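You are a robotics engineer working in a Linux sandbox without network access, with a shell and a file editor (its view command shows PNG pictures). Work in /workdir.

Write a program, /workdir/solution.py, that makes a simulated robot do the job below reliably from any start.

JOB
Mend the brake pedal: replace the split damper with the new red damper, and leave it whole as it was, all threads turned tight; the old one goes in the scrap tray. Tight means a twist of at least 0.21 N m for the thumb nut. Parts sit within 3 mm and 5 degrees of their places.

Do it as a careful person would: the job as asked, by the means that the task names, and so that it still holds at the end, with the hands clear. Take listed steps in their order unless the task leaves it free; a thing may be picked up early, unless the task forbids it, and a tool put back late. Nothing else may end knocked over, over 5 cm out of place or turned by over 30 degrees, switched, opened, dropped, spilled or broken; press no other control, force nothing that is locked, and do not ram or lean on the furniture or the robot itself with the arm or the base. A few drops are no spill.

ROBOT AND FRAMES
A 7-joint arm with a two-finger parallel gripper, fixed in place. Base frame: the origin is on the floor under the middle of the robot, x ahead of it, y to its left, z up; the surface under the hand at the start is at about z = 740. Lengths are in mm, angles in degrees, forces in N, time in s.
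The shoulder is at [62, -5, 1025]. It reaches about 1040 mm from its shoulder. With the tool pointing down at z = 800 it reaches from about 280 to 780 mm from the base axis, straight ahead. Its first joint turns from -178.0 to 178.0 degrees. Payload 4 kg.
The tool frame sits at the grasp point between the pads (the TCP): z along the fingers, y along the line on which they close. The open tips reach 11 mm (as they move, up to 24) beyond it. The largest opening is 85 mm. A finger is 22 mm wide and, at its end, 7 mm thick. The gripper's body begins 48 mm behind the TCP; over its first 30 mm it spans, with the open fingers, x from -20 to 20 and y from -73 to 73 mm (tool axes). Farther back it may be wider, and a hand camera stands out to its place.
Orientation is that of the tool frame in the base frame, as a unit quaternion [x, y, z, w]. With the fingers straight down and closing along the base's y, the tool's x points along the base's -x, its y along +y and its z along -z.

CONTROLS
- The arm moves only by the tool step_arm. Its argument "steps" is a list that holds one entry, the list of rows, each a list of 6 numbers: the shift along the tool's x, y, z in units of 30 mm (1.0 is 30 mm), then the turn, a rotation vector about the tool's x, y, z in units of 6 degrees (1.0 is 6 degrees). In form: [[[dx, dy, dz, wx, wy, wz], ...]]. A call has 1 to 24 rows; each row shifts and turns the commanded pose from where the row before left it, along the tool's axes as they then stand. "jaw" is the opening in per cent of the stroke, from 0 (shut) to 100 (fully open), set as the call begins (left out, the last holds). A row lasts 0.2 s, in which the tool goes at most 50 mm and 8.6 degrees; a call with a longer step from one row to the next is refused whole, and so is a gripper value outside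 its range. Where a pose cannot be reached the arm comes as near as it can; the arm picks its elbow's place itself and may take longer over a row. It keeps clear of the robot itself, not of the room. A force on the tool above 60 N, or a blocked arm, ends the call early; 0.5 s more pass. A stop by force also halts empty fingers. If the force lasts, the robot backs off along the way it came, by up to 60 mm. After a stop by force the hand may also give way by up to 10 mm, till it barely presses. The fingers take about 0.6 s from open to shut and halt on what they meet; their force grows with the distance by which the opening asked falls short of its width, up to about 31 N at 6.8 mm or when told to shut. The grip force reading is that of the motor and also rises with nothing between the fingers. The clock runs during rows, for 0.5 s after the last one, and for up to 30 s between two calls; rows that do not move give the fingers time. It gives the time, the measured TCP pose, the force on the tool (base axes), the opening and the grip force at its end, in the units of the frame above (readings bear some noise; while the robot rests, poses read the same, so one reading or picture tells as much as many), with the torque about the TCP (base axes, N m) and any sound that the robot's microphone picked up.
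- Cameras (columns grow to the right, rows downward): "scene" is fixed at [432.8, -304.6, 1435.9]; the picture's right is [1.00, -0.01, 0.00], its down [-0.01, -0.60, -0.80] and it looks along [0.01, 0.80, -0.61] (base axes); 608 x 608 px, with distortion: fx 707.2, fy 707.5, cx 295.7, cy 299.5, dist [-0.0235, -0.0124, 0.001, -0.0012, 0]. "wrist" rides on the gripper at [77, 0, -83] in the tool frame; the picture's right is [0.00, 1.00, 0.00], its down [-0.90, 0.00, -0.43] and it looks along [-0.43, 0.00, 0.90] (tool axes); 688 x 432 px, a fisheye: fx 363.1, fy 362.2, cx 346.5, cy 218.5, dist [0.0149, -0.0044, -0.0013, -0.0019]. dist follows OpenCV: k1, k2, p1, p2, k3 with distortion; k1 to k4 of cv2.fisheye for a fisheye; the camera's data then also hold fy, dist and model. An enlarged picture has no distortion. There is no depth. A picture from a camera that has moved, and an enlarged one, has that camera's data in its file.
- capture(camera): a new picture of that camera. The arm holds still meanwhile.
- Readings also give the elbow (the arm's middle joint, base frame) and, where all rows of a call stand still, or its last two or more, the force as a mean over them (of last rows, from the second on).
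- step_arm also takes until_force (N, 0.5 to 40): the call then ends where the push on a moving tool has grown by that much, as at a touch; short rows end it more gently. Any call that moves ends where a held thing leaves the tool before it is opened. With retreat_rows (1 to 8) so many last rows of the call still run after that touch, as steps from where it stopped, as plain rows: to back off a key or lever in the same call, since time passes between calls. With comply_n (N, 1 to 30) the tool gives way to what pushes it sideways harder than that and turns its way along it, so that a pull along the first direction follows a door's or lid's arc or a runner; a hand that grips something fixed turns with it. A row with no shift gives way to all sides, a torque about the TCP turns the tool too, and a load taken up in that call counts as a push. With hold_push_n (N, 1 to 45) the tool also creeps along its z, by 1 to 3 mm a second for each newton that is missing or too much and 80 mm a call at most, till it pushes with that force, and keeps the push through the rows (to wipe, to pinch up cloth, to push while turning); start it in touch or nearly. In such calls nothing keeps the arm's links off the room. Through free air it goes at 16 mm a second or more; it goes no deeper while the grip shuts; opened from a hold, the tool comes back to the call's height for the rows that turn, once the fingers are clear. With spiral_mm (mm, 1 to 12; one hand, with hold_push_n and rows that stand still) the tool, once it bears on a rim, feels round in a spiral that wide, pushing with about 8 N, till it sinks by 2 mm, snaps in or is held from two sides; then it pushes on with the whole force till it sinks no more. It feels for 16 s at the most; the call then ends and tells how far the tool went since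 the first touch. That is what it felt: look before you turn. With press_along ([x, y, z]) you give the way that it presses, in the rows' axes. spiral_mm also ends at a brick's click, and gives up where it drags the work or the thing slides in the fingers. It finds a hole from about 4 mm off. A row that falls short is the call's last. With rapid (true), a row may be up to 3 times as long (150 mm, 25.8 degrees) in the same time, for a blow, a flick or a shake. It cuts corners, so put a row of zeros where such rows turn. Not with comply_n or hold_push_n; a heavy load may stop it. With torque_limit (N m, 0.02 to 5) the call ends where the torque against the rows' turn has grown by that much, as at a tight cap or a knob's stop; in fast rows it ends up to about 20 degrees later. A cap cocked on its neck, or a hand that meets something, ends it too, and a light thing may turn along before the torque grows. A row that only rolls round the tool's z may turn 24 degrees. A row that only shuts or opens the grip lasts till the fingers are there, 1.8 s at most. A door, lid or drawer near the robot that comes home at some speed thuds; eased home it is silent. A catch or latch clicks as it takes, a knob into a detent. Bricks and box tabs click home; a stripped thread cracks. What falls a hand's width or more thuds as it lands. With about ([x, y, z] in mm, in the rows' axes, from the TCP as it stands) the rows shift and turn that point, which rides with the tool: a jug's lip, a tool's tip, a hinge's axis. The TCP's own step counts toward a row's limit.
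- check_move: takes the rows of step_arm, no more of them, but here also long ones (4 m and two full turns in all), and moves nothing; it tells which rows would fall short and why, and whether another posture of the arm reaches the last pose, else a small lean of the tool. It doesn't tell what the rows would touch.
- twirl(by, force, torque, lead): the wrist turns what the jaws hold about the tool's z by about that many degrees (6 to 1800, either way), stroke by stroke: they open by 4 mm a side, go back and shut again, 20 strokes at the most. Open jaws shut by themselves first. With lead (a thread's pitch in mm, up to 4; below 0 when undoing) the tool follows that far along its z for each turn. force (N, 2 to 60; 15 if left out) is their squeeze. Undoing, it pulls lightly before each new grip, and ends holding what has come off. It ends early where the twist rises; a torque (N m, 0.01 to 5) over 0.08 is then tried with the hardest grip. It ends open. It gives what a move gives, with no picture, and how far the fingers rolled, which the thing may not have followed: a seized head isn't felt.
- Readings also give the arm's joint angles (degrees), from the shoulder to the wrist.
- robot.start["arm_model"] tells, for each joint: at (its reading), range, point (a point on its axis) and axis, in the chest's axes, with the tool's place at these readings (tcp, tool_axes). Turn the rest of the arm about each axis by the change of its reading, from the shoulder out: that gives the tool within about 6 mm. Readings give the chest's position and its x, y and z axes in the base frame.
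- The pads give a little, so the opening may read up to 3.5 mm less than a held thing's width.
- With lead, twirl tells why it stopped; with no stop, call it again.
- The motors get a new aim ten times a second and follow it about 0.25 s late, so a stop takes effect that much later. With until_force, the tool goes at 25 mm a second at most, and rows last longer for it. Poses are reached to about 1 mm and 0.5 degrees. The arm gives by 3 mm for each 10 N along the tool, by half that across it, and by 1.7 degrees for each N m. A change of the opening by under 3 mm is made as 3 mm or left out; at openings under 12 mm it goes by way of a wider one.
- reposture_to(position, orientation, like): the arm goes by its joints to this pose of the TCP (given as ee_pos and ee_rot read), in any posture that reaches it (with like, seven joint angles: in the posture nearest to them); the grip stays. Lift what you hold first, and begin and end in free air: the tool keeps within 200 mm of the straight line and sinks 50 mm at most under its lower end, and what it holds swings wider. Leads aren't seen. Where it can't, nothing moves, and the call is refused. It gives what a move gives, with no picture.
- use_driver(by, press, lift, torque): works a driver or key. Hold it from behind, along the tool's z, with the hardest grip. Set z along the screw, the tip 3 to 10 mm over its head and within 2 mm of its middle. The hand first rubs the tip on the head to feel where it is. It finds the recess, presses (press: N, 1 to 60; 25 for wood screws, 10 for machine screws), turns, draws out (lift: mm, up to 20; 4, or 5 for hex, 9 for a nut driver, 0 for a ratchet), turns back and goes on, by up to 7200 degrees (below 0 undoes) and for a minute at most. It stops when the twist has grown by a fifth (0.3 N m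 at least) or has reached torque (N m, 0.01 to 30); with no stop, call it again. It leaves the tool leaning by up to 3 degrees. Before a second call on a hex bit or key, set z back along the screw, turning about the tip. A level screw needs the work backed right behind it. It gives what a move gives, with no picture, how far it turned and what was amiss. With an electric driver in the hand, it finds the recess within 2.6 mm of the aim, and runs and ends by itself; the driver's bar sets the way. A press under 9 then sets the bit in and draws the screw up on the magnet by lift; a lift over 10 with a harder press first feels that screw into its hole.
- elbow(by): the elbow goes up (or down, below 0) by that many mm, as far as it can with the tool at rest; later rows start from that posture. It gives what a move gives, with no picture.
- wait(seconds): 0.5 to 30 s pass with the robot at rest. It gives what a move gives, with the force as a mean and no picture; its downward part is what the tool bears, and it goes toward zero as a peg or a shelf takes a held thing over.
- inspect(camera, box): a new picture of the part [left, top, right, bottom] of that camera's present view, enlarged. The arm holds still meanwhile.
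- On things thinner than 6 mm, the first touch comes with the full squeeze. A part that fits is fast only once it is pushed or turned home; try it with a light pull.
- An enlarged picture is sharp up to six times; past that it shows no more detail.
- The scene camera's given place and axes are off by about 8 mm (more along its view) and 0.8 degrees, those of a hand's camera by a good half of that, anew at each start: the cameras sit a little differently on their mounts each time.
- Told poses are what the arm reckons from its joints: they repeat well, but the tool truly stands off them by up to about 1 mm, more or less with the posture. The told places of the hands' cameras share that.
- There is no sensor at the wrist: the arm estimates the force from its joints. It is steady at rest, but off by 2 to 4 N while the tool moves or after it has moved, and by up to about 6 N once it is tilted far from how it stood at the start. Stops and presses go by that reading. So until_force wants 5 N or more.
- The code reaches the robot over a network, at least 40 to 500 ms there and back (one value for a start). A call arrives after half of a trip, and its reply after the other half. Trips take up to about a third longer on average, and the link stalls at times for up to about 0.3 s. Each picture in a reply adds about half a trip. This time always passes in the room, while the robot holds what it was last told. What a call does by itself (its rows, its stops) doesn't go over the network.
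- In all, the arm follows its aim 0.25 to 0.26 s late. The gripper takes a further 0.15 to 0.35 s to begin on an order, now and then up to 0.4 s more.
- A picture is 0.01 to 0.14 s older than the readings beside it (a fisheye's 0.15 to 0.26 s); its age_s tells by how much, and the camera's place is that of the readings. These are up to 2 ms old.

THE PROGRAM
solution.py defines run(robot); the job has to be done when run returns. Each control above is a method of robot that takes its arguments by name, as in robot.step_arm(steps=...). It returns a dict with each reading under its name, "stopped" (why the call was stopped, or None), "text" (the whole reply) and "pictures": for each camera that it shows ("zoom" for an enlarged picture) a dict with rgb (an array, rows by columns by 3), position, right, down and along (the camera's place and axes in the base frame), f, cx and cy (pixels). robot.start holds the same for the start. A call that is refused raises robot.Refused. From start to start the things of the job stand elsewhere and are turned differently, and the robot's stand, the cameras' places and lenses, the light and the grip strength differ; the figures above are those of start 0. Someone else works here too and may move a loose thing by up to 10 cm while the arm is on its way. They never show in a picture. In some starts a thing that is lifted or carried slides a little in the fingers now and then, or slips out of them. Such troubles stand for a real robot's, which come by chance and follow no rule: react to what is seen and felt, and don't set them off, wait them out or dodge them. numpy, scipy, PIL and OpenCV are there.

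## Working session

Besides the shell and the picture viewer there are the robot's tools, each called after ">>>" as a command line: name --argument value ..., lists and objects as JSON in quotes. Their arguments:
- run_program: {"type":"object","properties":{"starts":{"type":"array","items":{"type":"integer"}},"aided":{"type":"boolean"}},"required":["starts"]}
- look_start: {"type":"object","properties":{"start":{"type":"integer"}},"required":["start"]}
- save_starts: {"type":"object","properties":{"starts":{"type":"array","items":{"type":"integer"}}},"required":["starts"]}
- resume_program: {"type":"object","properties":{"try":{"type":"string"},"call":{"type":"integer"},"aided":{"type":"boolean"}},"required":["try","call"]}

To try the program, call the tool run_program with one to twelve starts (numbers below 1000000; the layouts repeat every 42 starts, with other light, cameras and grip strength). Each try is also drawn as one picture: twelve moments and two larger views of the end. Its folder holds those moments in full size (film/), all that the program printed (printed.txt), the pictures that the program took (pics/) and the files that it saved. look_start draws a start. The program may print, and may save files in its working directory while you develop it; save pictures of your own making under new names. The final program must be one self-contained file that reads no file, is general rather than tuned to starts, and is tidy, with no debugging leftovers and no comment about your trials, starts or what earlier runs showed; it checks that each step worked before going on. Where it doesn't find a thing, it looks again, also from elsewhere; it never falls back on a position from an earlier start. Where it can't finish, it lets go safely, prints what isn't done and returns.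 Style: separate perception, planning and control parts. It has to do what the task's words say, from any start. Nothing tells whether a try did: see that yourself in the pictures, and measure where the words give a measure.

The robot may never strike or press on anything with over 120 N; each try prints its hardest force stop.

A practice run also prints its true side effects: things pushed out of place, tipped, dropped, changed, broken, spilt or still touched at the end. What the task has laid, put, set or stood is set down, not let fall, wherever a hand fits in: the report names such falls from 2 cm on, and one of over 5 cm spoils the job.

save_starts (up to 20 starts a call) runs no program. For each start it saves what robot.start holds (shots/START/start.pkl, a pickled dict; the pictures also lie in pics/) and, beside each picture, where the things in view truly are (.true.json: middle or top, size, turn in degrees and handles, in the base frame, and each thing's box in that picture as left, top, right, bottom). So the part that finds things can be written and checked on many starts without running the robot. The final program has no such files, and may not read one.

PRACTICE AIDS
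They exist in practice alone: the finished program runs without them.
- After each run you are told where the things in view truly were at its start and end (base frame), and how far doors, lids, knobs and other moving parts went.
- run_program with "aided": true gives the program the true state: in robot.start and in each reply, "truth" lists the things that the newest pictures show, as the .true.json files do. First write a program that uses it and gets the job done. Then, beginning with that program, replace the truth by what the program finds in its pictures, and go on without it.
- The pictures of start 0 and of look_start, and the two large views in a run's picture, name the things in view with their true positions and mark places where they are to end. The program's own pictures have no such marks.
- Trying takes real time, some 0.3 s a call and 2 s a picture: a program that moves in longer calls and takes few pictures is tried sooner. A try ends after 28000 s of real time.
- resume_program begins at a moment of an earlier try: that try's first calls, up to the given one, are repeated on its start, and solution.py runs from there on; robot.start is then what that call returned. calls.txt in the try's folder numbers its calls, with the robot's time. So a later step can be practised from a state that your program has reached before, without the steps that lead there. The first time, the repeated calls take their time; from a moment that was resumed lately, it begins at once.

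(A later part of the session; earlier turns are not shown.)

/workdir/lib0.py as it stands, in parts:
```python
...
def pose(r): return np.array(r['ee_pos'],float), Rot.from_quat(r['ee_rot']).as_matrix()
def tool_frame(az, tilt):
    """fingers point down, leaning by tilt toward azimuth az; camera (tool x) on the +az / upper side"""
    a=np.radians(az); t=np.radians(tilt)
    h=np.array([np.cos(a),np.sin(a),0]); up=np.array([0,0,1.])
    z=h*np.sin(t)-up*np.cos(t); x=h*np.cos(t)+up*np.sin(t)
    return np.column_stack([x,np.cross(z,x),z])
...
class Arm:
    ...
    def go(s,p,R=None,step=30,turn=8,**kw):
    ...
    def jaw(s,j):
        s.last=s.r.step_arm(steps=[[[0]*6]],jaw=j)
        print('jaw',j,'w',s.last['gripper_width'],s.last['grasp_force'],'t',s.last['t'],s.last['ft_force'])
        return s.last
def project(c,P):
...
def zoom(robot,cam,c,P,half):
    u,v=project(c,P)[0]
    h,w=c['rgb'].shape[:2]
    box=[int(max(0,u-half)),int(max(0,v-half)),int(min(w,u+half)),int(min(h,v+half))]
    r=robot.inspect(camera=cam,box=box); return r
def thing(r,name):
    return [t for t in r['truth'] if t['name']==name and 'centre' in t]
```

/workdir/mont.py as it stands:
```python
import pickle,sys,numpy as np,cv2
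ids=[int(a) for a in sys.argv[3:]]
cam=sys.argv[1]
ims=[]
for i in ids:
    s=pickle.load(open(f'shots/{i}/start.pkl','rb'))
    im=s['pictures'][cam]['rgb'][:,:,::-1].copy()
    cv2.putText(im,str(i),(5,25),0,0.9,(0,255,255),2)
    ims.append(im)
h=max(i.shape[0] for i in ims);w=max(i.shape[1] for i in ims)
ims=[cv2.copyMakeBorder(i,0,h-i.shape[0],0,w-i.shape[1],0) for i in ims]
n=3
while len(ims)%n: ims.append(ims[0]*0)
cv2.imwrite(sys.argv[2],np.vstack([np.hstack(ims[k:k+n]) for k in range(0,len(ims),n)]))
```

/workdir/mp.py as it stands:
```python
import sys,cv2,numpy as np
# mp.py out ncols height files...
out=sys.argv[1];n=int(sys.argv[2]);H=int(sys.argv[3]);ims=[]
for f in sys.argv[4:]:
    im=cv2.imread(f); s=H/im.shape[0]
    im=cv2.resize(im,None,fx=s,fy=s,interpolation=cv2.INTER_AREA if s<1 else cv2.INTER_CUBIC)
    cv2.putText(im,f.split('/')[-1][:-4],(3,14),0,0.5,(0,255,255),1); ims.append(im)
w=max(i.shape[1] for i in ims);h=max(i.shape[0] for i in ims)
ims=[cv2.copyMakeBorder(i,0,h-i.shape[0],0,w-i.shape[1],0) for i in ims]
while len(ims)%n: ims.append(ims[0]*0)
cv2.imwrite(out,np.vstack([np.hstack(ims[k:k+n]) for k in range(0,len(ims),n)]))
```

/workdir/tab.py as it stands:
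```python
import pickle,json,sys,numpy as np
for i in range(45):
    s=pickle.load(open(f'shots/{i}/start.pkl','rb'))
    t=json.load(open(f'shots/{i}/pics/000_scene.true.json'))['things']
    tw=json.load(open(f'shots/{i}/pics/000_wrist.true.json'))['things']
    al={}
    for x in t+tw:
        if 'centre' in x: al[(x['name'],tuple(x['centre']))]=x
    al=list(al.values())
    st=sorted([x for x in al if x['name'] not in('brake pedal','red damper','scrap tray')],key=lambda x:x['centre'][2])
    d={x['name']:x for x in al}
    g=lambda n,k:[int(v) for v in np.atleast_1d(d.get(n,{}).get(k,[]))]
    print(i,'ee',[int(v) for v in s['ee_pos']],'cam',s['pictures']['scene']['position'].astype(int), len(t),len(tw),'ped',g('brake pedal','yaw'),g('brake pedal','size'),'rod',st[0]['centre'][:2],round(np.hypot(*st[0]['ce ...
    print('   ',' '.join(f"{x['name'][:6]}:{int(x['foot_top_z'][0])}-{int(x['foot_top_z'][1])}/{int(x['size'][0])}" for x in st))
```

View /workdir/view/a.png

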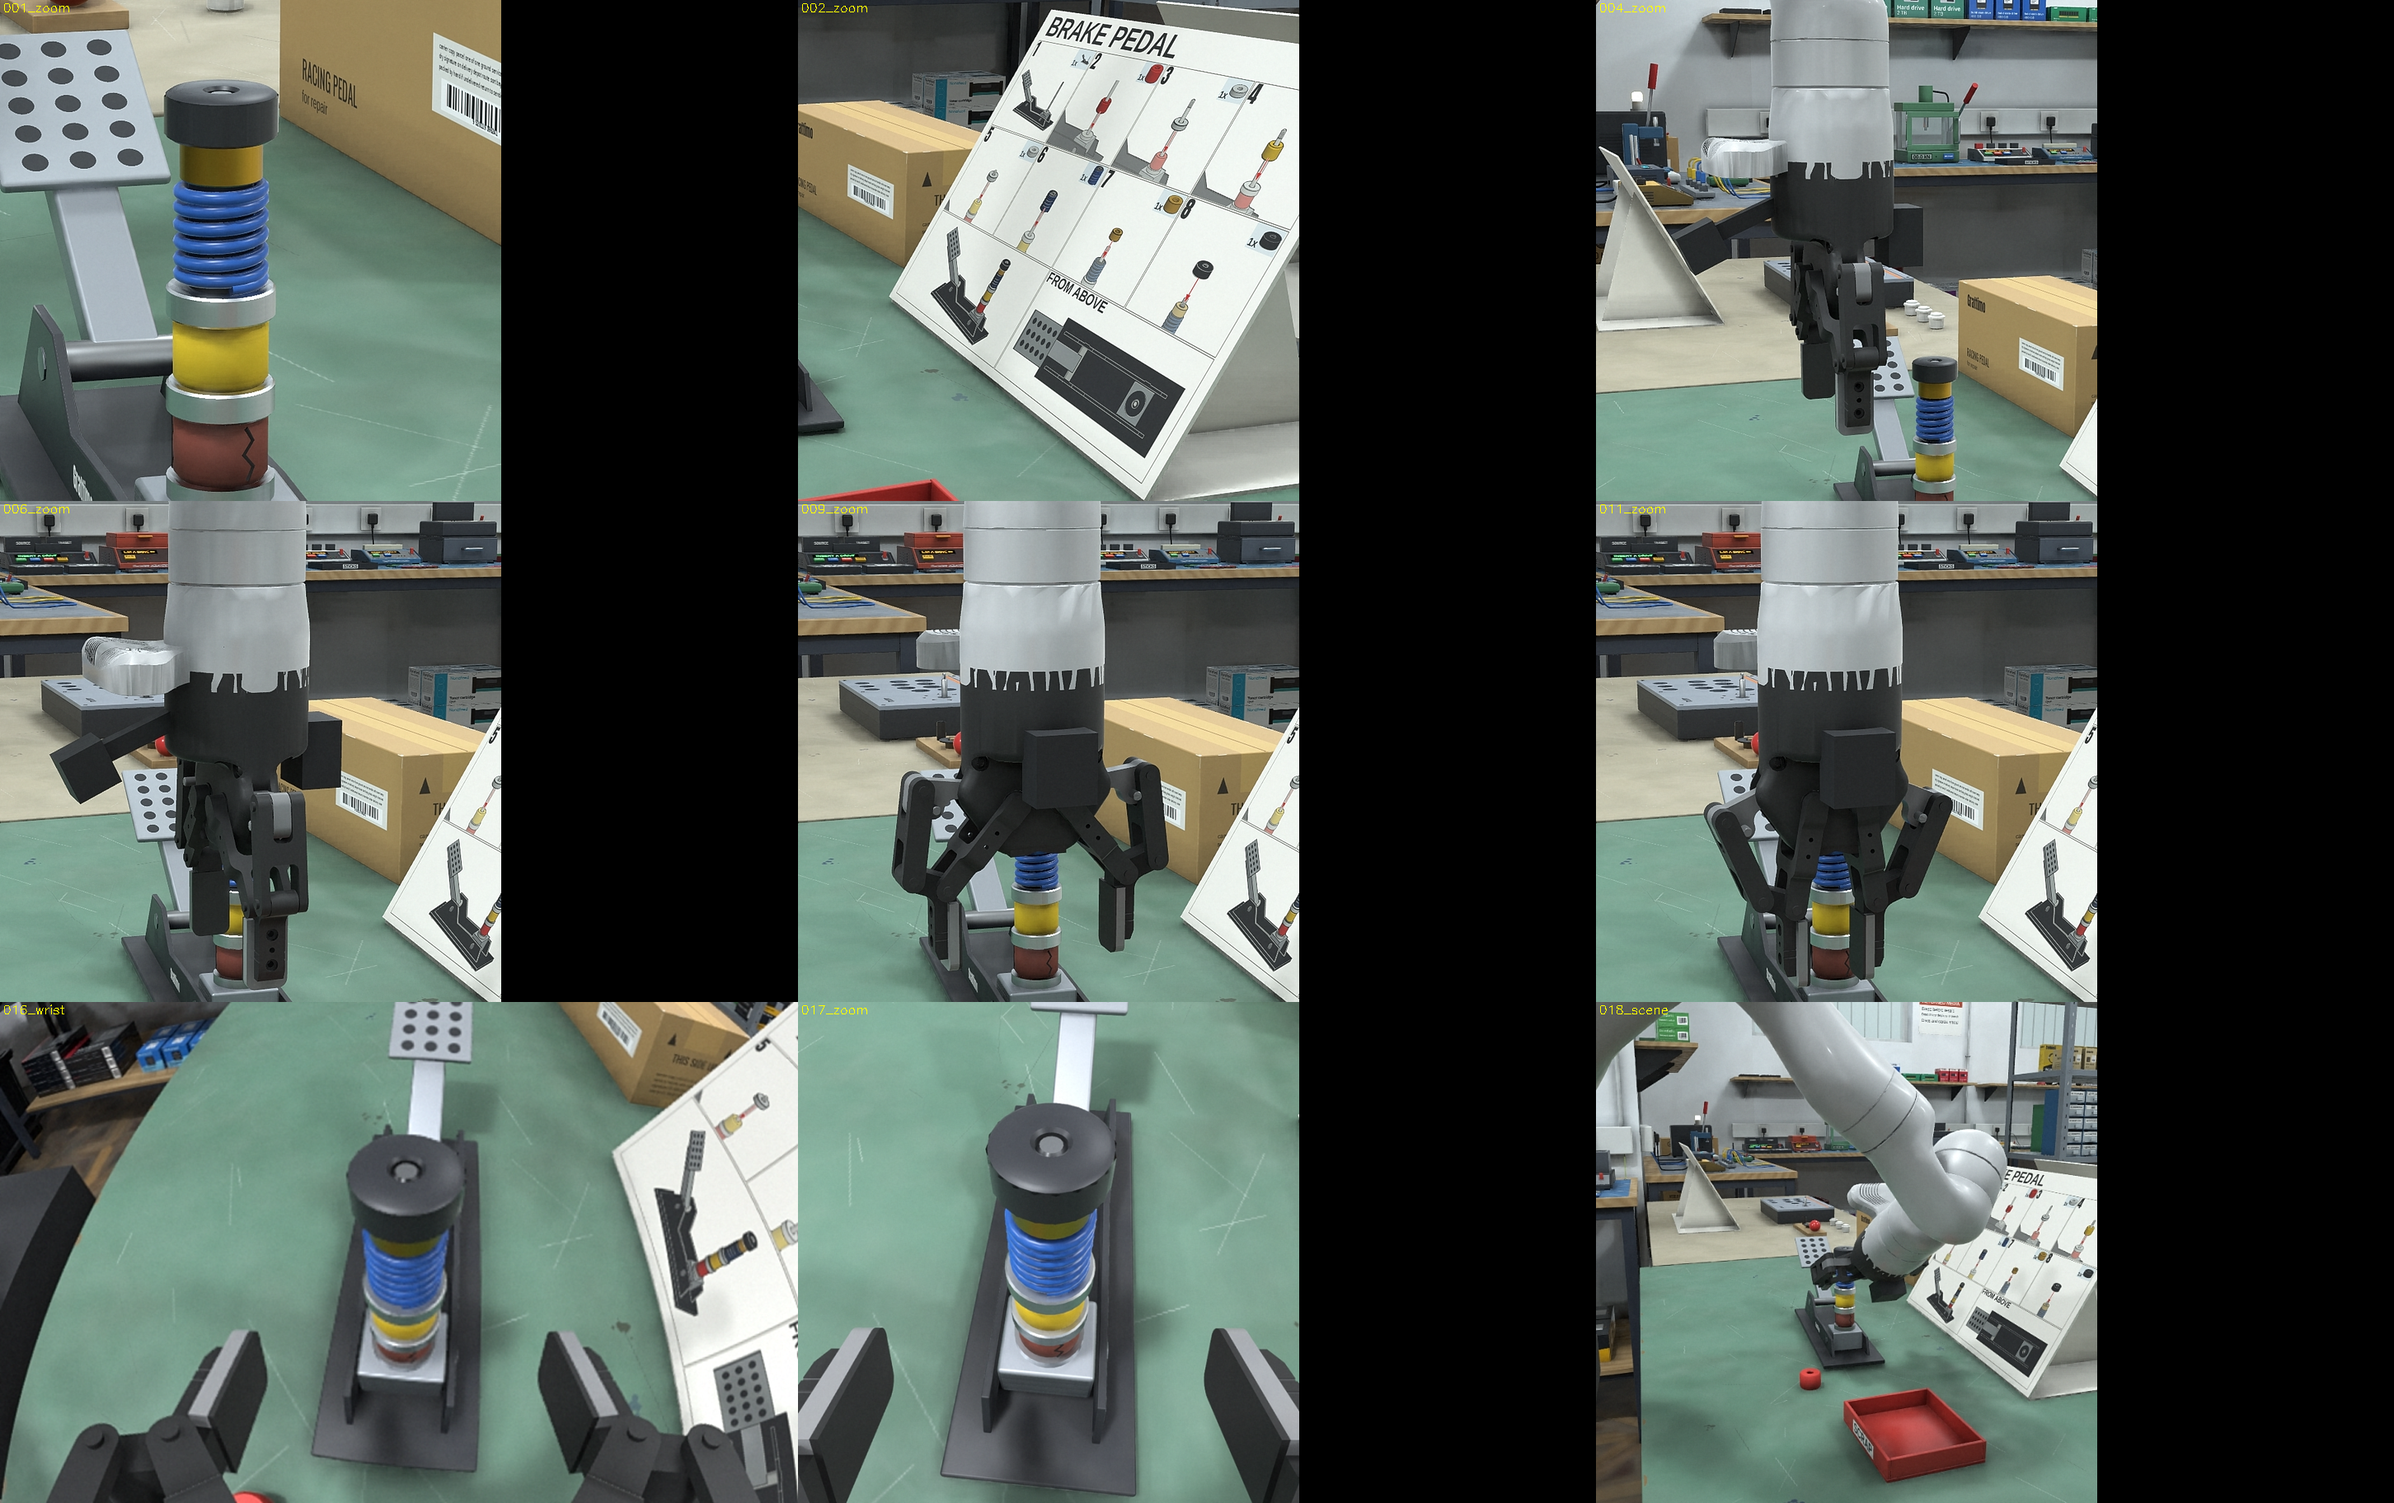

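```bash
cd /workdir; cat lib0.py > solution.py; cat >> solution.py <<'E'
def run(robot):
    a=Arm(robot)
    sc=robot.start['pictures']['scene']
    rod=np.array(thing(robot.start,'thumb nut')[0]['centre'])
    r=zoom(robot,'scene',sc,[rod[0],rod[1],810],50)
    r=robot.inspect(camera='scene',box=[430,215,540,325])
    r=robot.inspect(camera='scene',box=[500,230,608,340])
    P=np.array([330,-330,1000.])
    d=P-sc['position']; az=np.degrees(np.arctan2(d[1],d[0]))
    r=a.go([400,0,1050],tool_frame(180,0))
    r=a.go(P,tool_frame(az+90,0))
    pickle.dump(pose(r),open('p1.pkl','wb'))
    r=zoom(robot,'scene',sc,P+[0,0,70],190)
    a.jaw(35)
    r=zoom(robot,'scene',sc,P+[0,0,70],190)
    r=a.go(P,tool_frame(az,0))
    pickle.dump(pose(r),open('p2.pkl','wb'))
    r=zoom(robot,'scene',sc,P+[0,0,70],190)
    a.jaw(100)
    r=zoom(robot,'scene',sc,P+[0,0,70],190)
    print(robot.check_move(steps=[[[0,0,-30,0,0,0],[0,0,30,0,0,0],[1,0,0,0,0,0]]]))
E
```

```text
(no output)
```

>>> run_program --starts '[8]' --aided true

```text
start 8: the program ran to its end; ended at 13 s after 13 calls; force stops 0; side effects: none; picture: runs/005_start8/film.png
truly, at the start (base frame, mm): brake pedal middle [533.0, 126.0, 820.0], turned -95.0 degrees; red damper middle [443.0, -76.0, 750.0], turned -80.0 degrees; spacer middle [523.0, 18.0, 810.0], turned -95.0 degrees; yellow damper middle [523.0, 18.0, 825.0], turned -95.0 degrees; spacer middle [523.0, 18.0, 839.0], turned -95.0 degrees; coil spring middle [523.0, 18.0, 860.0], turned -95.0 degrees; brass collar middle [523.0, 18.0, 882.0], turned -95.0 degrees; thumb nut middle [523.0, 18.0, 895.0], turned -95.0 degrees; split damper middle [523.0, 18.0, 796.0], turned -95.0 degrees; scrap tray top [510.0, -240.0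, 744.0], turned -90.0 degrees
truly, at the end (base frame, mm): brake pedal middle [533.0, 126.0, 820.0], turned -95.0 degrees; red damper middle [443.0, -76.0, 750.0], turned -80.0 degrees; spacer middle [523.0, 18.0, 810.0], turned -95.0 degrees; yellow damper middle [523.0, 18.0, 825.0], turned -95.0 degrees; spacer middle [523.0, 18.0, 839.0], turned -95.0 degrees; coil spring middle [523.0, 18.0, 860.0], turned -95.0 degrees; brass collar middle [523.0, 18.0, 882.0], turned -95.0 degrees; thumb nut middle [523.0, 18.0, 895.0], turned -95.0 degrees; split damper middle [523.0, 18.0, 796.0], turned -95.0 degrees; scrap tray top [510.0, -240.0, 744.0], turned -90.0 degrees; scrap tray middle [510.0, -240.0, 752.0], turned -90.0 degrees
go [ 400    0 1050] err [ 0.4 -0.3 -0.2] 0.11 t 3.2 F [-0.4, -0.4, -0.4] w 85.2 0.0 q [-31.9, 7.3, -35.5, 99.5, 4.3, 74.6, 175.5] None
go [ 330. -330. 1000.] err [-1.2 -0.1  1.3] 0.34 t 6.5 F [-0.1, -0.1, 0.1] w 85.2 0.0 q [-95.8, 51.5, -94.4, 91.4, 51.6, 92.6, 171.3] None
jaw 35 w 29.7 0.1 t 8.0 [-0.3, -0.2, 0.3]
go [ 330. -330. 1000.] err [ 0.7 -0.1  0.3] 0.2 t 11.1 F [0.0, -1.2, 0.1] w 29.7 0.0 q [-93.7, 36.4, -72.5, 91.1, 35.2, 79.0, 96.6] None
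jaw 100 w 85.2 0.1 t 12.7 [-0.2, -1.5, -0.4]
{'stopped': None, 'text': 'would fall short: row 1, 2 (row 1: joint 6 at its end (1 is at the shoulder); short by 647.0 mm and 0.0 degrees; another posture of the arm reaches the last pose)', 'would fall short': 'row 1, 2 (row 1: joint 6 at its end (1 is at the shoulder); short by 647.0 mm and 0.0 degrees; another posture of the arm reaches the last pose)', 'truth': [{'name': 'brake pedal', 'centre': [533.0, 126.0, 820.0], 'size': [336.0, 90.0, 161.0], 'yaw': -95.0, 'tilt': 0, 'foot_top_z': [740.0, 901.0]}, {'name': 'red damper', 'centre': [443.0, -76.0, 750.0], 'size': [28.0, 27.0, 20.0], 'yaw': -80.0, 'tilt': 0, 'foot_top_z': [740.0, 760.0]}, {'name': 'spacer', 'centre': [523.0, 18.0, 810.0], 'size': [32.0, 30.0, 9.0], 'yaw': -95.0, 'tilt': 0, 'foot_top_z': [806.0, 815.0]}, {'name': 'yellow damper', 'centre': [523.0, 18.0, 825.0], 'size': [28.0, 27.0, 20.0], 'yaw': -95.0, 'tilt': 0, 'foot_top_z': [815.0, 835.0]}, {'name': 'spacer', 'centre': [523.0, 18.0, 839.0], 'size': [32.0, 30.0, 9.0], 'yaw': -95.0, 'tilt': 0, 'foot_top_z': [835.0, 844.0]}, {'name': 'coil spring', 'centre': [523.0, 18.0, 860.0], 'size': [28.0, 27.0, 32.0], 'yaw': -95.0, 'tilt': 0, 'foot_top_z': [844.0, 876.0]}, {'name': 'brass collar', 'centre': [523.0, 18.0, 882.0], 'size': [24.0, 23.0, 12.0], 'yaw': -95.0, 'tilt': 0, 'foot_top_z': [876.0, 888.0]}, {'name': 'thumb nut', 'centre': [523.0, 18.0, 895.0], 'size': [32.0, 30.0, 14.0], 'yaw': -95.0, 'tilt': 0, 'foot_top_z': [888.0, 902.0]}, {'name': 'split damper', 'centre': [523.0, 18.0, 796.0], 'size': [28.0, 27.0, 20.0], 'yaw': -95.0, 'tilt': 0, 'foot_top_z': [786.0, 806.0]}, {'name': 'scrap tray', 'top': [510.0, -240.0, 744.0], 'size': [118.0, 98.0], 'yaw': -90.0}, {'name': 'scrap tray', 'centre': [510.0,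 -240.0, 752.0], 'size': [130.0, 110.0, 25.0], 'yaw': -90.0, 'tilt': 0, 'foot_top_z': [740.0, 765.0]}], 'pictures': {}}
```

```bash
cd /workdir; ls runs/005_start8 runs/005_start8/pics; cat > ov.py <<'E'
import json,cv2,pickle,numpy as np,glob
from lib0 import *
d='runs/005_start8/'
fs=sorted(glob.glob(d+'pics/*zoom.png'))
print(fs)
out=[]
for f,pk,ax in [(fs[4],'p1',0),(fs[5],'p2',1)]:
    c=json.load(open(f[:-4]+'.json')); im=cv2.imread(f); S=1.6
    im=(255*(im/255.)**0.6).astype(np.uint8)
    im=cv2.resize(im,None,fx=S,fy=S,interpolation=cv2.INTER_CUBIC)
    p,R=pickle.load(open(d+pk+'.pkl','rb'))
    for a in range(-100,101,20):
        for z in range(-180,41,20):
            v=np.zeros(3);v[ax]=a;v[2]=z
            u=project(c,p+R@v)[0]*S
            cv2.circle(im,tuple(u.astype(int)),2,(0,0,255),-1)
            if a==-100: cv2.putText(im,str(z),tuple(u.astype(int)),0,0.45,(0,255,255),1)
            if z==40: cv2.putText(im,str(a),tuple(u.astype(int)),0,0.45,(0,255,255),1)
    out.append(im)
h=max(o.shape[0] for o in out)
cv2.imwrite('view/a.png',np.hstack([cv2.copyMakeBorder(o,0,h-o.shape[0],0,0,0) for o in out]))
E
python3 ov.py; python3 mp.py view/b.png 3 500 runs/005_start8/pics/00[123]_zoom.png
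```

```text
runs/005_start8:
calls.txt
film
film.png
p1.pkl
p2.pkl
pics
printed.txt
solution.py

runs/005_start8/pics:
000_scene.json
000_scene.png
000_wrist.json
000_wrist.png
001_zoom.json
001_zoom.png
002_zoom.json
002_zoom.png
003_zoom.json
003_zoom.png
007_zoom.json
007_zoom.png
009_zoom.json
009_zoom.png
011_zoom.json
011_zoom.png
014_zoom.json
014_zoom.png
['runs/005_start8/pics/001_zoom.png', 'runs/005_start8/pics/002_zoom.png', 'runs/005_start8/pics/003_zoom.png', 'runs/005_start8/pics/007_zoom.png', 'runs/005_start8/pics/009_zoom.png', 'runs/005_start8/pics/011_zoom.png', 'runs/005_start8/pics/014_zoom.png']
```

View /workdir/view/a.png

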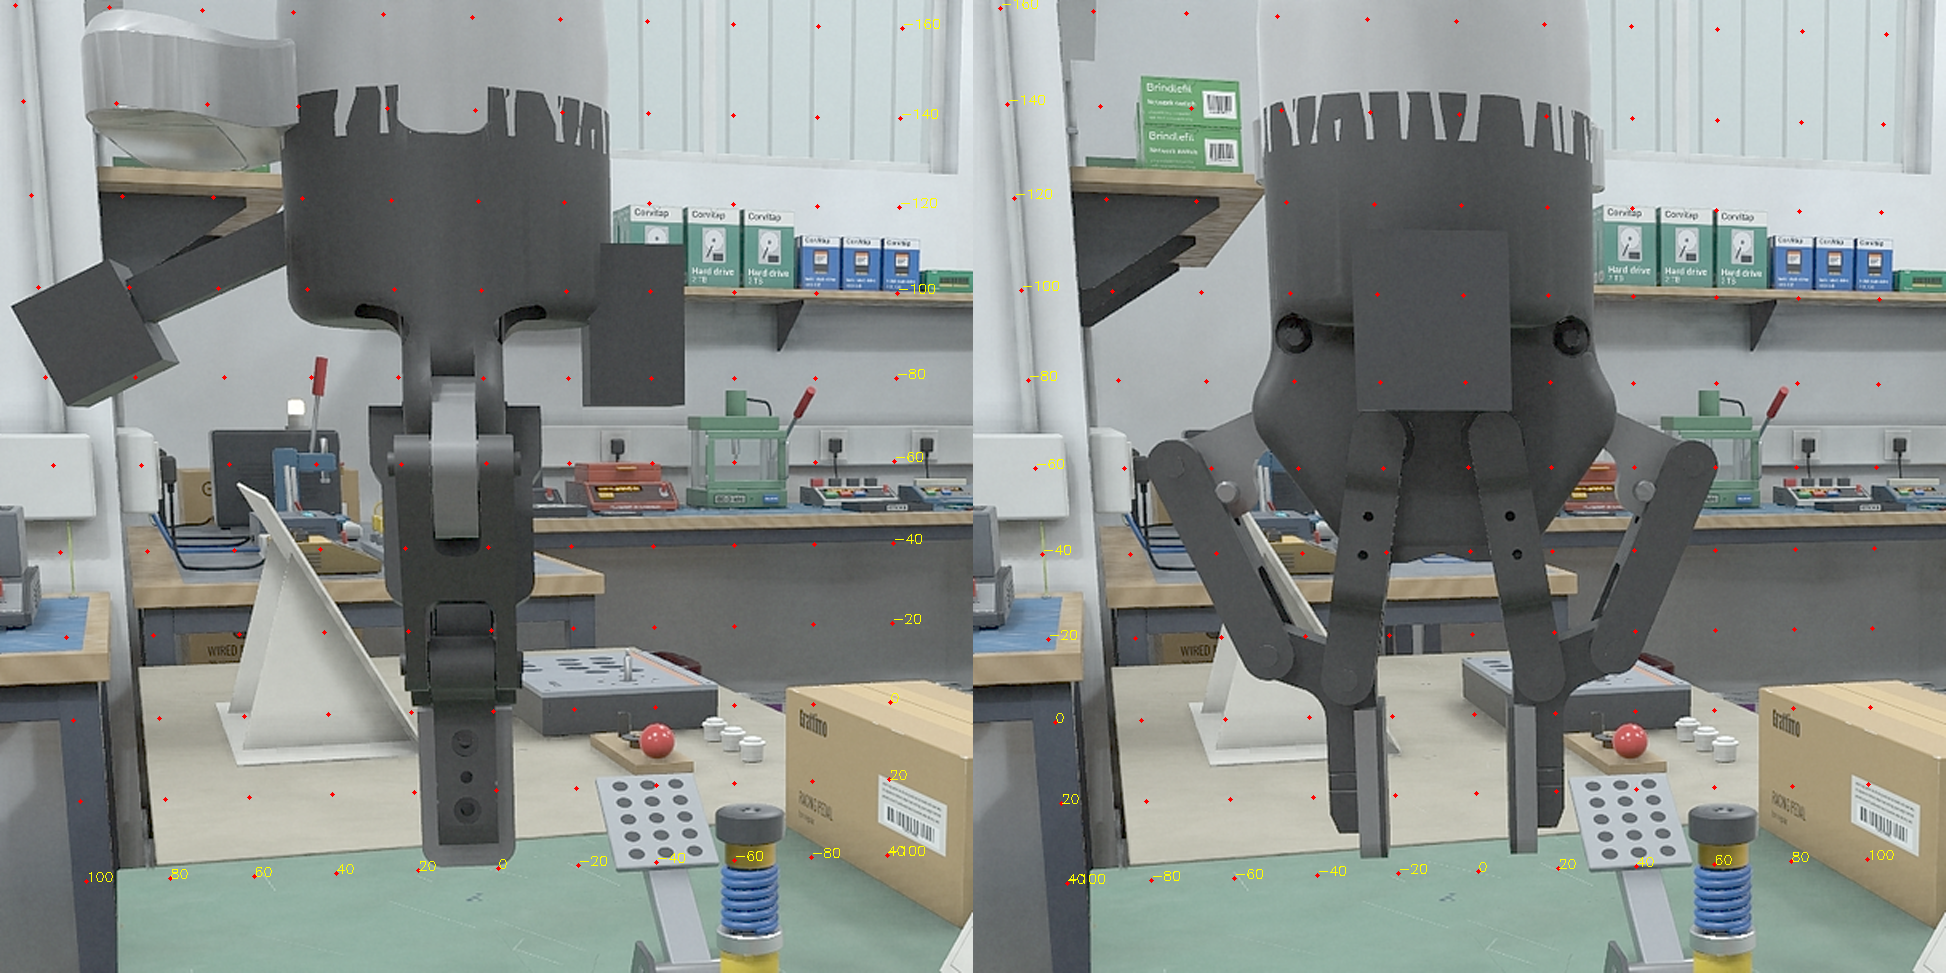

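View /workdir/view/b.png

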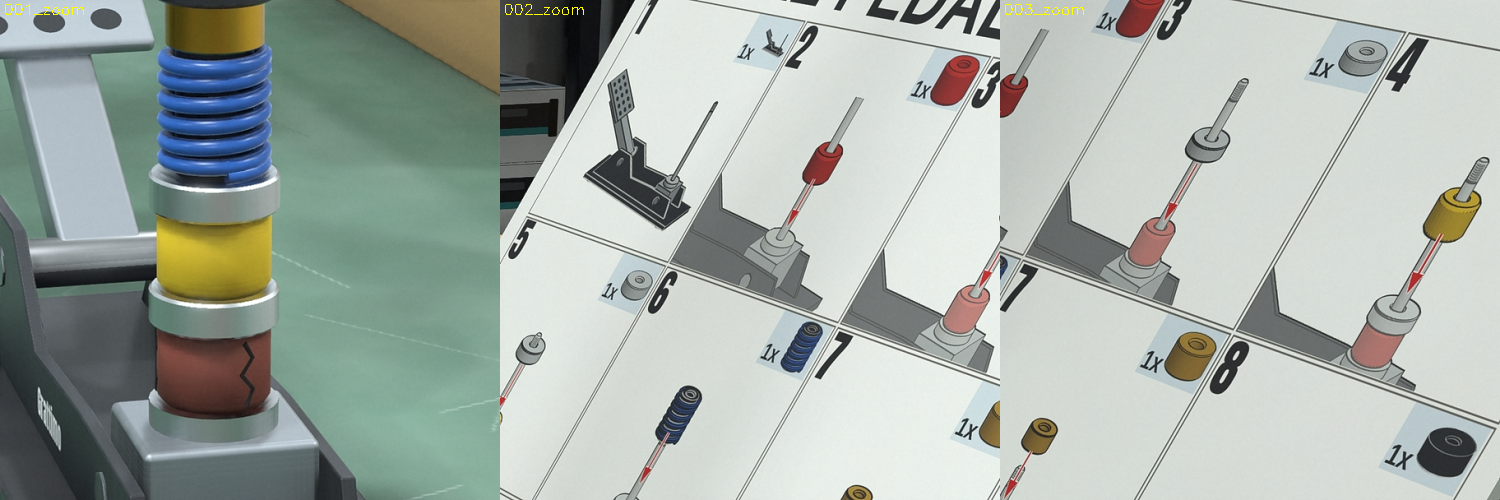

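```bash
cd /workdir
cat lib0.py > solution.py; cat >> solution.py <<'E'
def show(r):
    print(r['text']); print([(t['name'],t['centre'],t['yaw'],t['tilt']) for t in r.get('truth',[]) if t['name'] in('thumb nut','brake pedal')])
def run(robot):
    a=Arm(robot)
    sc=robot.start['pictures']['scene']
    rod=np.array(thing(robot.start,'thumb nut')[0]['centre'])
    R=tool_frame(180,0)
    a.go([rod[0],rod[1],1000],R,jaw=55)
    a.go([rod[0],rod[1],930],R)
    a.go([rod[0],rod[1],913],R)
    r=a.go([rod[0],rod[1],913],R)
    show(r)
    r=robot.capture(camera='wrist')
    r=zoom(robot,'scene',sc,[rod[0],rod[1],890],50)
    for i in range(4):
        r=robot.twirl(by=-1080,force=20,torque=0.6,lead=-1.25)
        show(r); a.last=r
        r=zoom(robot,'scene',sc,[rod[0],rod[1],890],50)
        show(r)
        if a.last['grasp_force']>3: break
E
```

```text
(no output)
```

>>> run_program --starts '[8]' --aided true

```text
start 8: the program ran to its end; ended at 213 s after 12 calls; force stops 0; side effects: bp nut is still touched; picture: runs/006_start8/film.png
truly, at the start (base frame, mm): brake pedal middle [533.0, 126.0, 820.0], turned -95.0 degrees; red damper middle [443.0, -76.0, 750.0], turned -80.0 degrees; spacer middle [523.0, 18.0, 810.0], turned -95.0 degrees; yellow damper middle [523.0, 18.0, 825.0], turned -95.0 degrees; spacer middle [523.0, 18.0, 839.0], turned -95.0 degrees; coil spring middle [523.0, 18.0, 860.0], turned -95.0 degrees; brass collar middle [523.0, 18.0, 882.0], turned -95.0 degrees; thumb nut middle [523.0, 18.0, 895.0], turned -95.0 degrees; split damper middle [523.0, 18.0, 796.0], turned -95.0 degrees; scrap tray top [510.0, -240.0, 744.0], turned -90.0 degrees
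truly, at the end (base frame, mm): brake pedal middle [533.0, 126.0, 820.0], turned -95.0 degrees; red damper middle [443.0, -76.0, 750.0], turned -80.0 degrees; spacer middle [523.0, 18.0, 810.0], turned -95.0 degrees; yellow damper middle [523.0, 18.0, 825.0], turned -95.0 degrees; spacer middle [523.0, 18.0, 839.0], turned -95.0 degrees; coil spring middle [523.0, 18.0, 860.0], turned -95.0 degrees; brass collar middle [523.0, 18.0, 882.0], turned -95.0 degrees; thumb nut middle [523.0, 18.0, 907.0], turned -78.0 degrees; split damper middle [523.0, 18.0, 796.0], turned -95.0 degrees; scrap tray top [510.0, -240.0, 744.0], turned -90.0 degrees; leaflet middle [799.0, -2.0, 873.0], turned -94.0 degrees; scrap tray middle [510.0, -240.0, 752.0], turned -90.0 degrees
_rot: [-0.004, 1.0, 0.001, 0.0]
ft_force: [-1.2, -0.6, -0.2]
moment: [0.13, -0.1, 0.08]
gripper_width: 47.1
grasp_force: 0.0
joint angles: [-11.5, 30.2, -20.3, 94.4, 11.8, 57.5, 167.8]
elbow: [264.0, -47.0, 1389.9]
joints allow a turn about the tool's z of: [360.0, -50.0]
chest position: [-0.0, -0.1, 1024.8]
chest axes: [[1.0, 0.0, 0.0], [0.0, 1.0, 0.0], [0.0, 0.0, 1.0]]
[('brake pedal', [533.0, 126.0, 820.0], -95.0, 0), ('thumb nut', [523.0, 18.0, 895.0], -95.0, 0)]
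t: 76.0
ee_pos: [523.4, 18.5, 915.8]
ee_rot: [-0.263, 0.965, 0.002, 0.001]
ft_force: [0.4, -1.9, 0.5]
mean force: [0.46, -1.95, 0.54]
moment: [0.33, 0.13, -0.04]
gripper_width: 47.7
grasp_force: 0.1
joint angles: [-32.7, 41.8, -59.2, 93.2, 38.1, 67.3, 175.1]
elbow: [288.0, -156.9, 1342.1]
chest position: [-0.0, -0.1, 1024.8]
chest axes: [[1.0, 0.0, 0.0], [0.0, 1.0, 0.0], [0.0, 0.0, 1.0]]
fingers rolled: -750.0
strokes: 5
[('brake pedal', [533.0, 126.0, 820.0], -95.0, 0), ('thumb nut', [523.0, 18.0, 897.0], -77.0, 0)]
6.08 times; it has an f, cx and cy of its own
[('brake pedal', [533.0, 126.0, 820.0], -95.0, 0), ('thumb nut', [523.0, 18.0, 897.0], -77.0, 0)]
t: 145.6
ee_pos: [522.7, 18.2, 918.8]
ee_rot: [-0.259, 0.966, -0.002, -0.003]
ft_force: [0.1, 0.2, 1.5]
mean force: [-0.03, 0.24, 1.33]
moment: [0.01, 0.03, 0.03]
gripper_width: 45.6
grasp_force: 0.1
joint angles: [-31.7, 40.9, -57.5, 92.7, 36.9, 67.6, 175.6]
elbow: [287.1, -149.9, 1346.0]
chest position: [-0.0, -0.1, 1024.8]
chest axes: [[1.0, 0.0, 0.0], [0.0, 1.0, 0.0], [0.0, 0.0, 1.0]]
fingers rolled: -720.0
strokes: 5
[('brake pedal', [533.0, 126.0, 820.0], -95.0, 0), ('thumb nut', [523.0, 18.0, 900.0], -78.0, 0)]
6.08 times; it has an f, cx and cy of its own
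[('brake pedal', [533.0, 126.0, 820.0], -95.0, 0), ('thumb nut', [523.0, 18.0, 900.0], -78.0, 0)]
t: 213.0
ee_pos: [522.8, 18.8, 925.6]
ee_rot: [-0.258, 0.966, 0.001, 0.004]
ft_force: [0.2, -0.4, -0.7]
moment: [0.13, -0.03, -0.08]
gripper_width: 30.3
grasp_force: 35.0
joint angles: [-34.8, 43.3, -64.5, 92.8, 41.1, 70.2, 171.9]
elbow: [287.9, -170.2, 1335.0]
chest position: [-0.0, -0.1, 1024.8]
chest axes: [[1.0, 0.0, 0.0], [0.0, 1.0, 0.0], [0.0, 0.0, 1.0]]
fingers rolled: -720.0
strokes: 5
stopped: it has come off its thread and is still held
[('brake pedal', [533.0, 126.0, 820.0], -95.0, 0), ('thumb nut', [523.0, 18.0, 907.0], -78.0, 0)]
6.08 times; it has an f, cx and cy of its own
[('brake pedal', [533.0, 126.0, 820.0], -95.0, 0), ('thumb nut', [523.0, 18.0, 907.0], -78.0, 0)]
```

```bash
cd /workdir; cat runs/006_start8/calls.txt; head -8 runs/006_start8/printed.txt; ls runs/006_start8/pics; python3 mp.py view/a.png 3 432 $(ls runs/006_start8/pics/*.png | grep -v 000_ | sed -n '1p;2p;5p')
```

```text
1 2.6 s step_arm
2 3.9 s step_arm
3 4.7 s step_arm
4 5.4 s step_arm
5 5.5 s capture
6 5.6 s inspect
7 76.0 s twirl
8 76.1 s inspect
9 145.6 s twirl
10 145.7 s inspect
11 213.0 s twirl
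12 213.1 s inspect
go [ 523.   18. 1000.] err [-0.4 -0.3 -0.2] 0.28 t 2.6 F [-0.8, -0.4, 0.9] w 47.1 0.0 q [-2.7, 23.5, -6.9, 85.5, 2.7, 71.2, 175.5] None
go [523.  18. 930.] err [ 0.3 -0.4 -0.4] 0.16 t 3.9 F [-0.8, -1.5, 0.2] w 47.1 0.0 q [-8.8, 28.5, -16.1, 92.7, 8.7, 60.0, 170.1] None
go [523.  18. 913.] err [ 0.  -0.3  0.6] 0.38 t 4.7 F [0.4, -0.9, 0.3] w 47.1 0.1 q [-10.9, 30.2, -20.0, 94.1, 12.2, 58.0, 166.9] None
go [523.  18. 913.] err [-0.1  0.  -0.6] 0.47 t 5.4 F [-1.2, -0.6, -0.2] w 47.1 0.0 q [-11.5, 30.2, -20.3, 94.4, 11.8, 57.5, 167.8] None
t: 5.4
ee_pos: [522.9, 18.0, 912.4]
ee_rot: [-0.004, 1.0, 0.001, 0.0]
ft_force: [-1.2, -0.6, -0.2]
000_scene.json
000_scene.png
000_wrist.json
000_wrist.png
006_wrist.json
006_wrist.png
007_zoom.json
007_zoom.png
010_zoom.json
010_zoom.png
013_zoom.json
013_zoom.png
016_zoom.json
016_zoom.png
```

View /workdir/view/a.png

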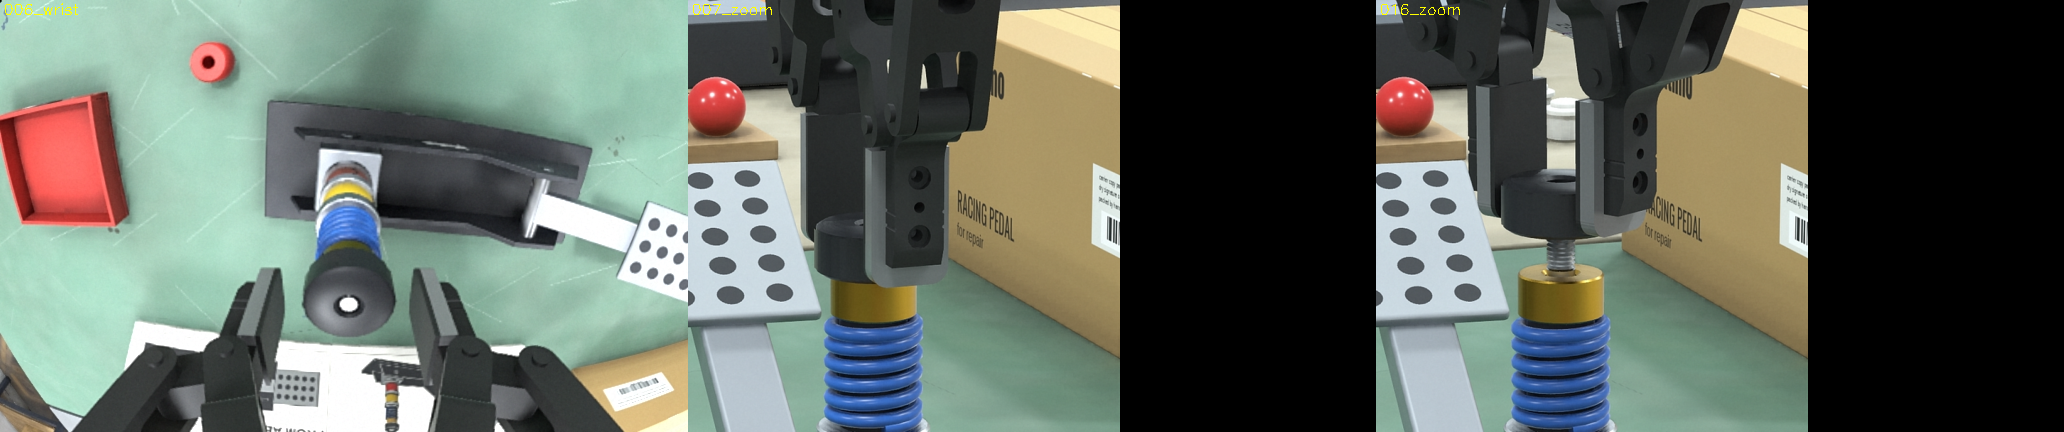

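```bash
cd /workdir
cat lib0.py > solution.py; cat >> solution.py <<'E'
def run(robot):
    a=Arm(robot)
    a.go([450,100,1000],tool_frame(110,0))
    R=tool_frame(45,40)
    r=a.go([450,100,1000],R)
    P=np.array([450,100,1000.])
    def st(rows,lab,**kw):
        r=robot.step_arm(steps=[rows],**kw); p,Q=pose(r); a.last=r
        print(lab,np.round(R.T@(p-P),1),np.round(np.degrees(Rot.from_matrix(R.T@Q).as_rotvec()),2),r['t'],r['ft_force'],r.get('mean force'))
    Z=[0]*6
    for i in range(3): st([Z],'zero')
    st([Z]*5,'zero5')
    for i in range(6): st([[0.3/30,0,0,0,0,0]],'x+.3')
    for i in range(4): st([[0,1/30,0,0,0,0]],'y+1')
    for i in range(4): st([[0,-1/30,0,0,0,0]],'y-1')
    for i in range(3):
        st([[0,1,0,0,0,0]],'y+30'); st([[0,-1,0,0,0,0]],'y-30')
    for i in range(2):
        st([[0,1,0,0,0,0]]+[Z]*3,'y+30 z'); st([[0,-1,0,0,0,0]]+[Z]*3,'y-30 z')
    for i in range(3):
        st([[0,0,0.2,0,0,0]]*5,'z+30 slow'); st([[0,0,-0.2,0,0,0]]*5,'z-30 slow')
    for i in range(2):
        st([[0,0,1,0,0,0]],'z+30 uf',until_force=8); st([[0,0,-1,0,0,0]],'z-30 uf',until_force=8)
    r=robot.wait(seconds=2); print(r['text'])
    r=robot.reposture_to(position=list(P),orientation=list(Rot.from_matrix(R).as_quat()),like=[12,0,0,100,0,40,0]); print(r['text'])
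    st([Z],'zero')
E
```

```text
(no output)
```

>>> run_program --starts '[8]'

```text
start 8: the program ran to its end; ended at 54 s after 43 calls; force stops 0; side effects: none; picture: runs/007_start8/film.png
truly, at the start (base frame, mm): brake pedal middle [533.0, 126.0, 820.0], turned -95.0 degrees; red damper middle [443.0, -76.0, 750.0], turned -80.0 degrees; spacer middle [523.0, 18.0, 810.0], turned -95.0 degrees; yellow damper middle [523.0, 18.0, 825.0], turned -95.0 degrees; spacer middle [523.0, 18.0, 839.0], turned -95.0 degrees; coil spring middle [523.0, 18.0, 860.0], turned -95.0 degrees; brass collar middle [523.0, 18.0, 882.0], turned -95.0 degrees; thumb nut middle [523.0, 18.0, 895.0], turned -95.0 degrees; split damper middle [523.0, 18.0, 796.0], turned -95.0 degrees; scrap tray top [510.0, -240.0, 744.0], turned -90.0 degrees
truly, at the end (base frame, mm): brake pedal middle [533.0, 126.0, 820.0], turned -95.0 degrees; red damper middle [443.0, -76.0, 750.0], turned -80.0 degrees; spacer middle [523.0, 18.0, 810.0], turned -95.0 degrees; yellow damper middle [523.0, 18.0, 825.0], turned -95.0 degrees; spacer middle [523.0, 18.0, 839.0], turned -95.0 degrees; coil spring middle [523.0, 18.0, 860.0], turned -95.0 degrees; brass collar middle [523.0, 18.0, 882.0], turned -95.0 degrees; thumb nut middle [523.0, 18.0, 895.0], turned -95.0 degrees; split damper middle [523.0, 18.0, 796.0], turned -95.0 degrees; scrap tray top [510.0, -240.0, 744.0], turned -90.0 degrees; leaflet middle [799.0, -2.0, 873.0], turned -94.0 degrees; scrap tray middle [510.0, -240.0, 752.0], turned -90.0 degrees
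 -0.1, 1.3] None
y-1 [2.3 0.1 0.1] [ 0.15 -0.21 -0.11] 18.7 [-1.6, -1.0, 1.2] None
y-1 [ 2.  -0.6 -0.1] [ 0.15 -0.21 -0.11] 19.4 [-1.7, -1.7, 0.7] None
y+30 [ 1.3 29.5  0.1] [ 0.25 -0.17 -0.08] 20.2 [-2.3, -0.9, 1.6] None
y-30 [ 2.3 -0.9  0.1] [ 0.1  -0.11 -0.13] 20.9 [-1.3, -1.4, 1.2] None
y+30 [ 0.9 29.5 -0.3] [ 0.25 -0.17 -0.08] 21.7 [-2.4, -1.7, 0.2] None
y-30 [ 1.6 -0.9  0.2] [ 0.1  -0.11 -0.13] 22.5 [-1.0, -1.5, 0.3] None
y+30 [ 1.7 29.7 -0.1] [ 0.25 -0.17 -0.08] 23.2 [-1.2, -1.0, 1.3] None
y-30 [ 1.8 -0.6  0.5] [ 0.07 -0.09 -0.03] 24.0 [-2.1, -1.1, 0.5] None
y+30 z [ 1.7 29.6  0.1] [ 0.15 -0.21 -0.11] 25.3 [-2.0, -0.9, 0.6] [-2.03, -1.27, 0.69]
y-30 z [ 1.6 -0.2 -0.5] [ 0.2  -0.07 -0.09] 26.7 [-1.7, -2.2, 1.6] [-2.04, -1.83, 1.28]
y+30 z [ 1.3 29.4  0. ] [ 0.15 -0.21 -0.11] 28.1 [-2.5, -0.9, 1.4] [-2.14, -1.25, 1.3]
y-30 z [ 1.8 -0.2 -0.2] [ 0.15 -0.21 -0.11] 29.4 [-1.2, -1.7, -0.2] [-1.51, -1.27, 0.05]
z+30 slow [ 2.1 -0.6 30.2] [ 0.15 -0.21 -0.11] 31.0 [-2.5, -0.9, 0.7] None
z-30 slow [ 1.8 -1.  -0.4] [ 0.2  -0.07 -0.09] 32.5 [-1.8, -1.4, 1.0] None
z+30 slow [ 1.9 -0.6 30.7] [ 0.15 -0.21 -0.11] 34.1 [-2.2, -1.6, 1.6] None
z-30 slow [ 2.2 -0.6 -0.5] [ 0.2  -0.07 -0.09] 35.7 [-0.8, 0.2, 0.5] None
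z+30 slow [ 2.2 -1.  30.3] [ 0.15 -0.21 -0.11] 37.2 [-1.9, -2.5, 1.4] None
z-30 slow [ 1.4 -0.8  0.4] [ 0.07 -0.09 -0.03] 38.8 [-1.6, -1.3, 1.2] None
z+30 uf [ 1.4 -0.1 30.3] [ 0.15 -0.21 -0.11] 40.5 [-1.3, -0.6, 0.3] None
z-30 uf [ 1.9 -0.5  0. ] [ 0.07 -0.09 -0.03] 42.3 [-1.5, -0.6, 0.4] None
z+30 uf [ 1.7 -0.6 30.4] [ 0.15 -0.21 -0.11] 44.1 [-2.3, -0.9, 2.1] None
z-30 uf [ 1.9 -0.8 -0.1] [ 0.07 -0.09 -0.03] 45.8 [-0.9, -0.2, 0.6] None
t: 48.4
ee_pos: [450.5, 101.8, 1001.1]
ee_rot: [0.868, 0.361, 0.314, -0.131]
ft_force: [-1.1, -0.3, 0.5]
mean force: [-1.03, -0.33, 0.5]
moment: [-0.05, -0.09, -0.31]
gripper_width: 85.2
grasp_force: 0.1
joint angles: [-0.4, 2.1, 9.0, 129.1, -57.8, 38.5, 98.1]
elbow: [75.9, -5.9, 1444.9]
chest position: [-0.0, -0.1, 1024.8]
chest axes: [[1.0, 0.0, 0.0], [0.0, 1.0, 0.0], [0.0, 0.0, 1.0]]
t: 53.1
ee_pos: [450.0, 100.3, 999.6]
ee_rot: [0.869, 0.359, 0.316, -0.13]
ft_force: [-2.2, -1.8, 2.3]
moment: [-0.07, -0.11, -0.1]
gripper_width: 85.2
grasp_force: 0.0
joint angles: [93.0, -24.3, 83.6, 130.9, -3.2, 20.2, 44.5]
elbow: [80.2, -166.0, 1411.1]
chest position: [-0.0, -0.1, 1024.8]
chest axes: [[1.0, 0.0, 0.0], [0.0, 1.0, 0.0], [0.0, 0.0, 1.0]]
zero [-0.1 -0.1  0.3] [-0.22 -0.1   0.03] 53.8 [-2.4, -1.8, 2.1] [-2.25, -1.71, 2.14]
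```

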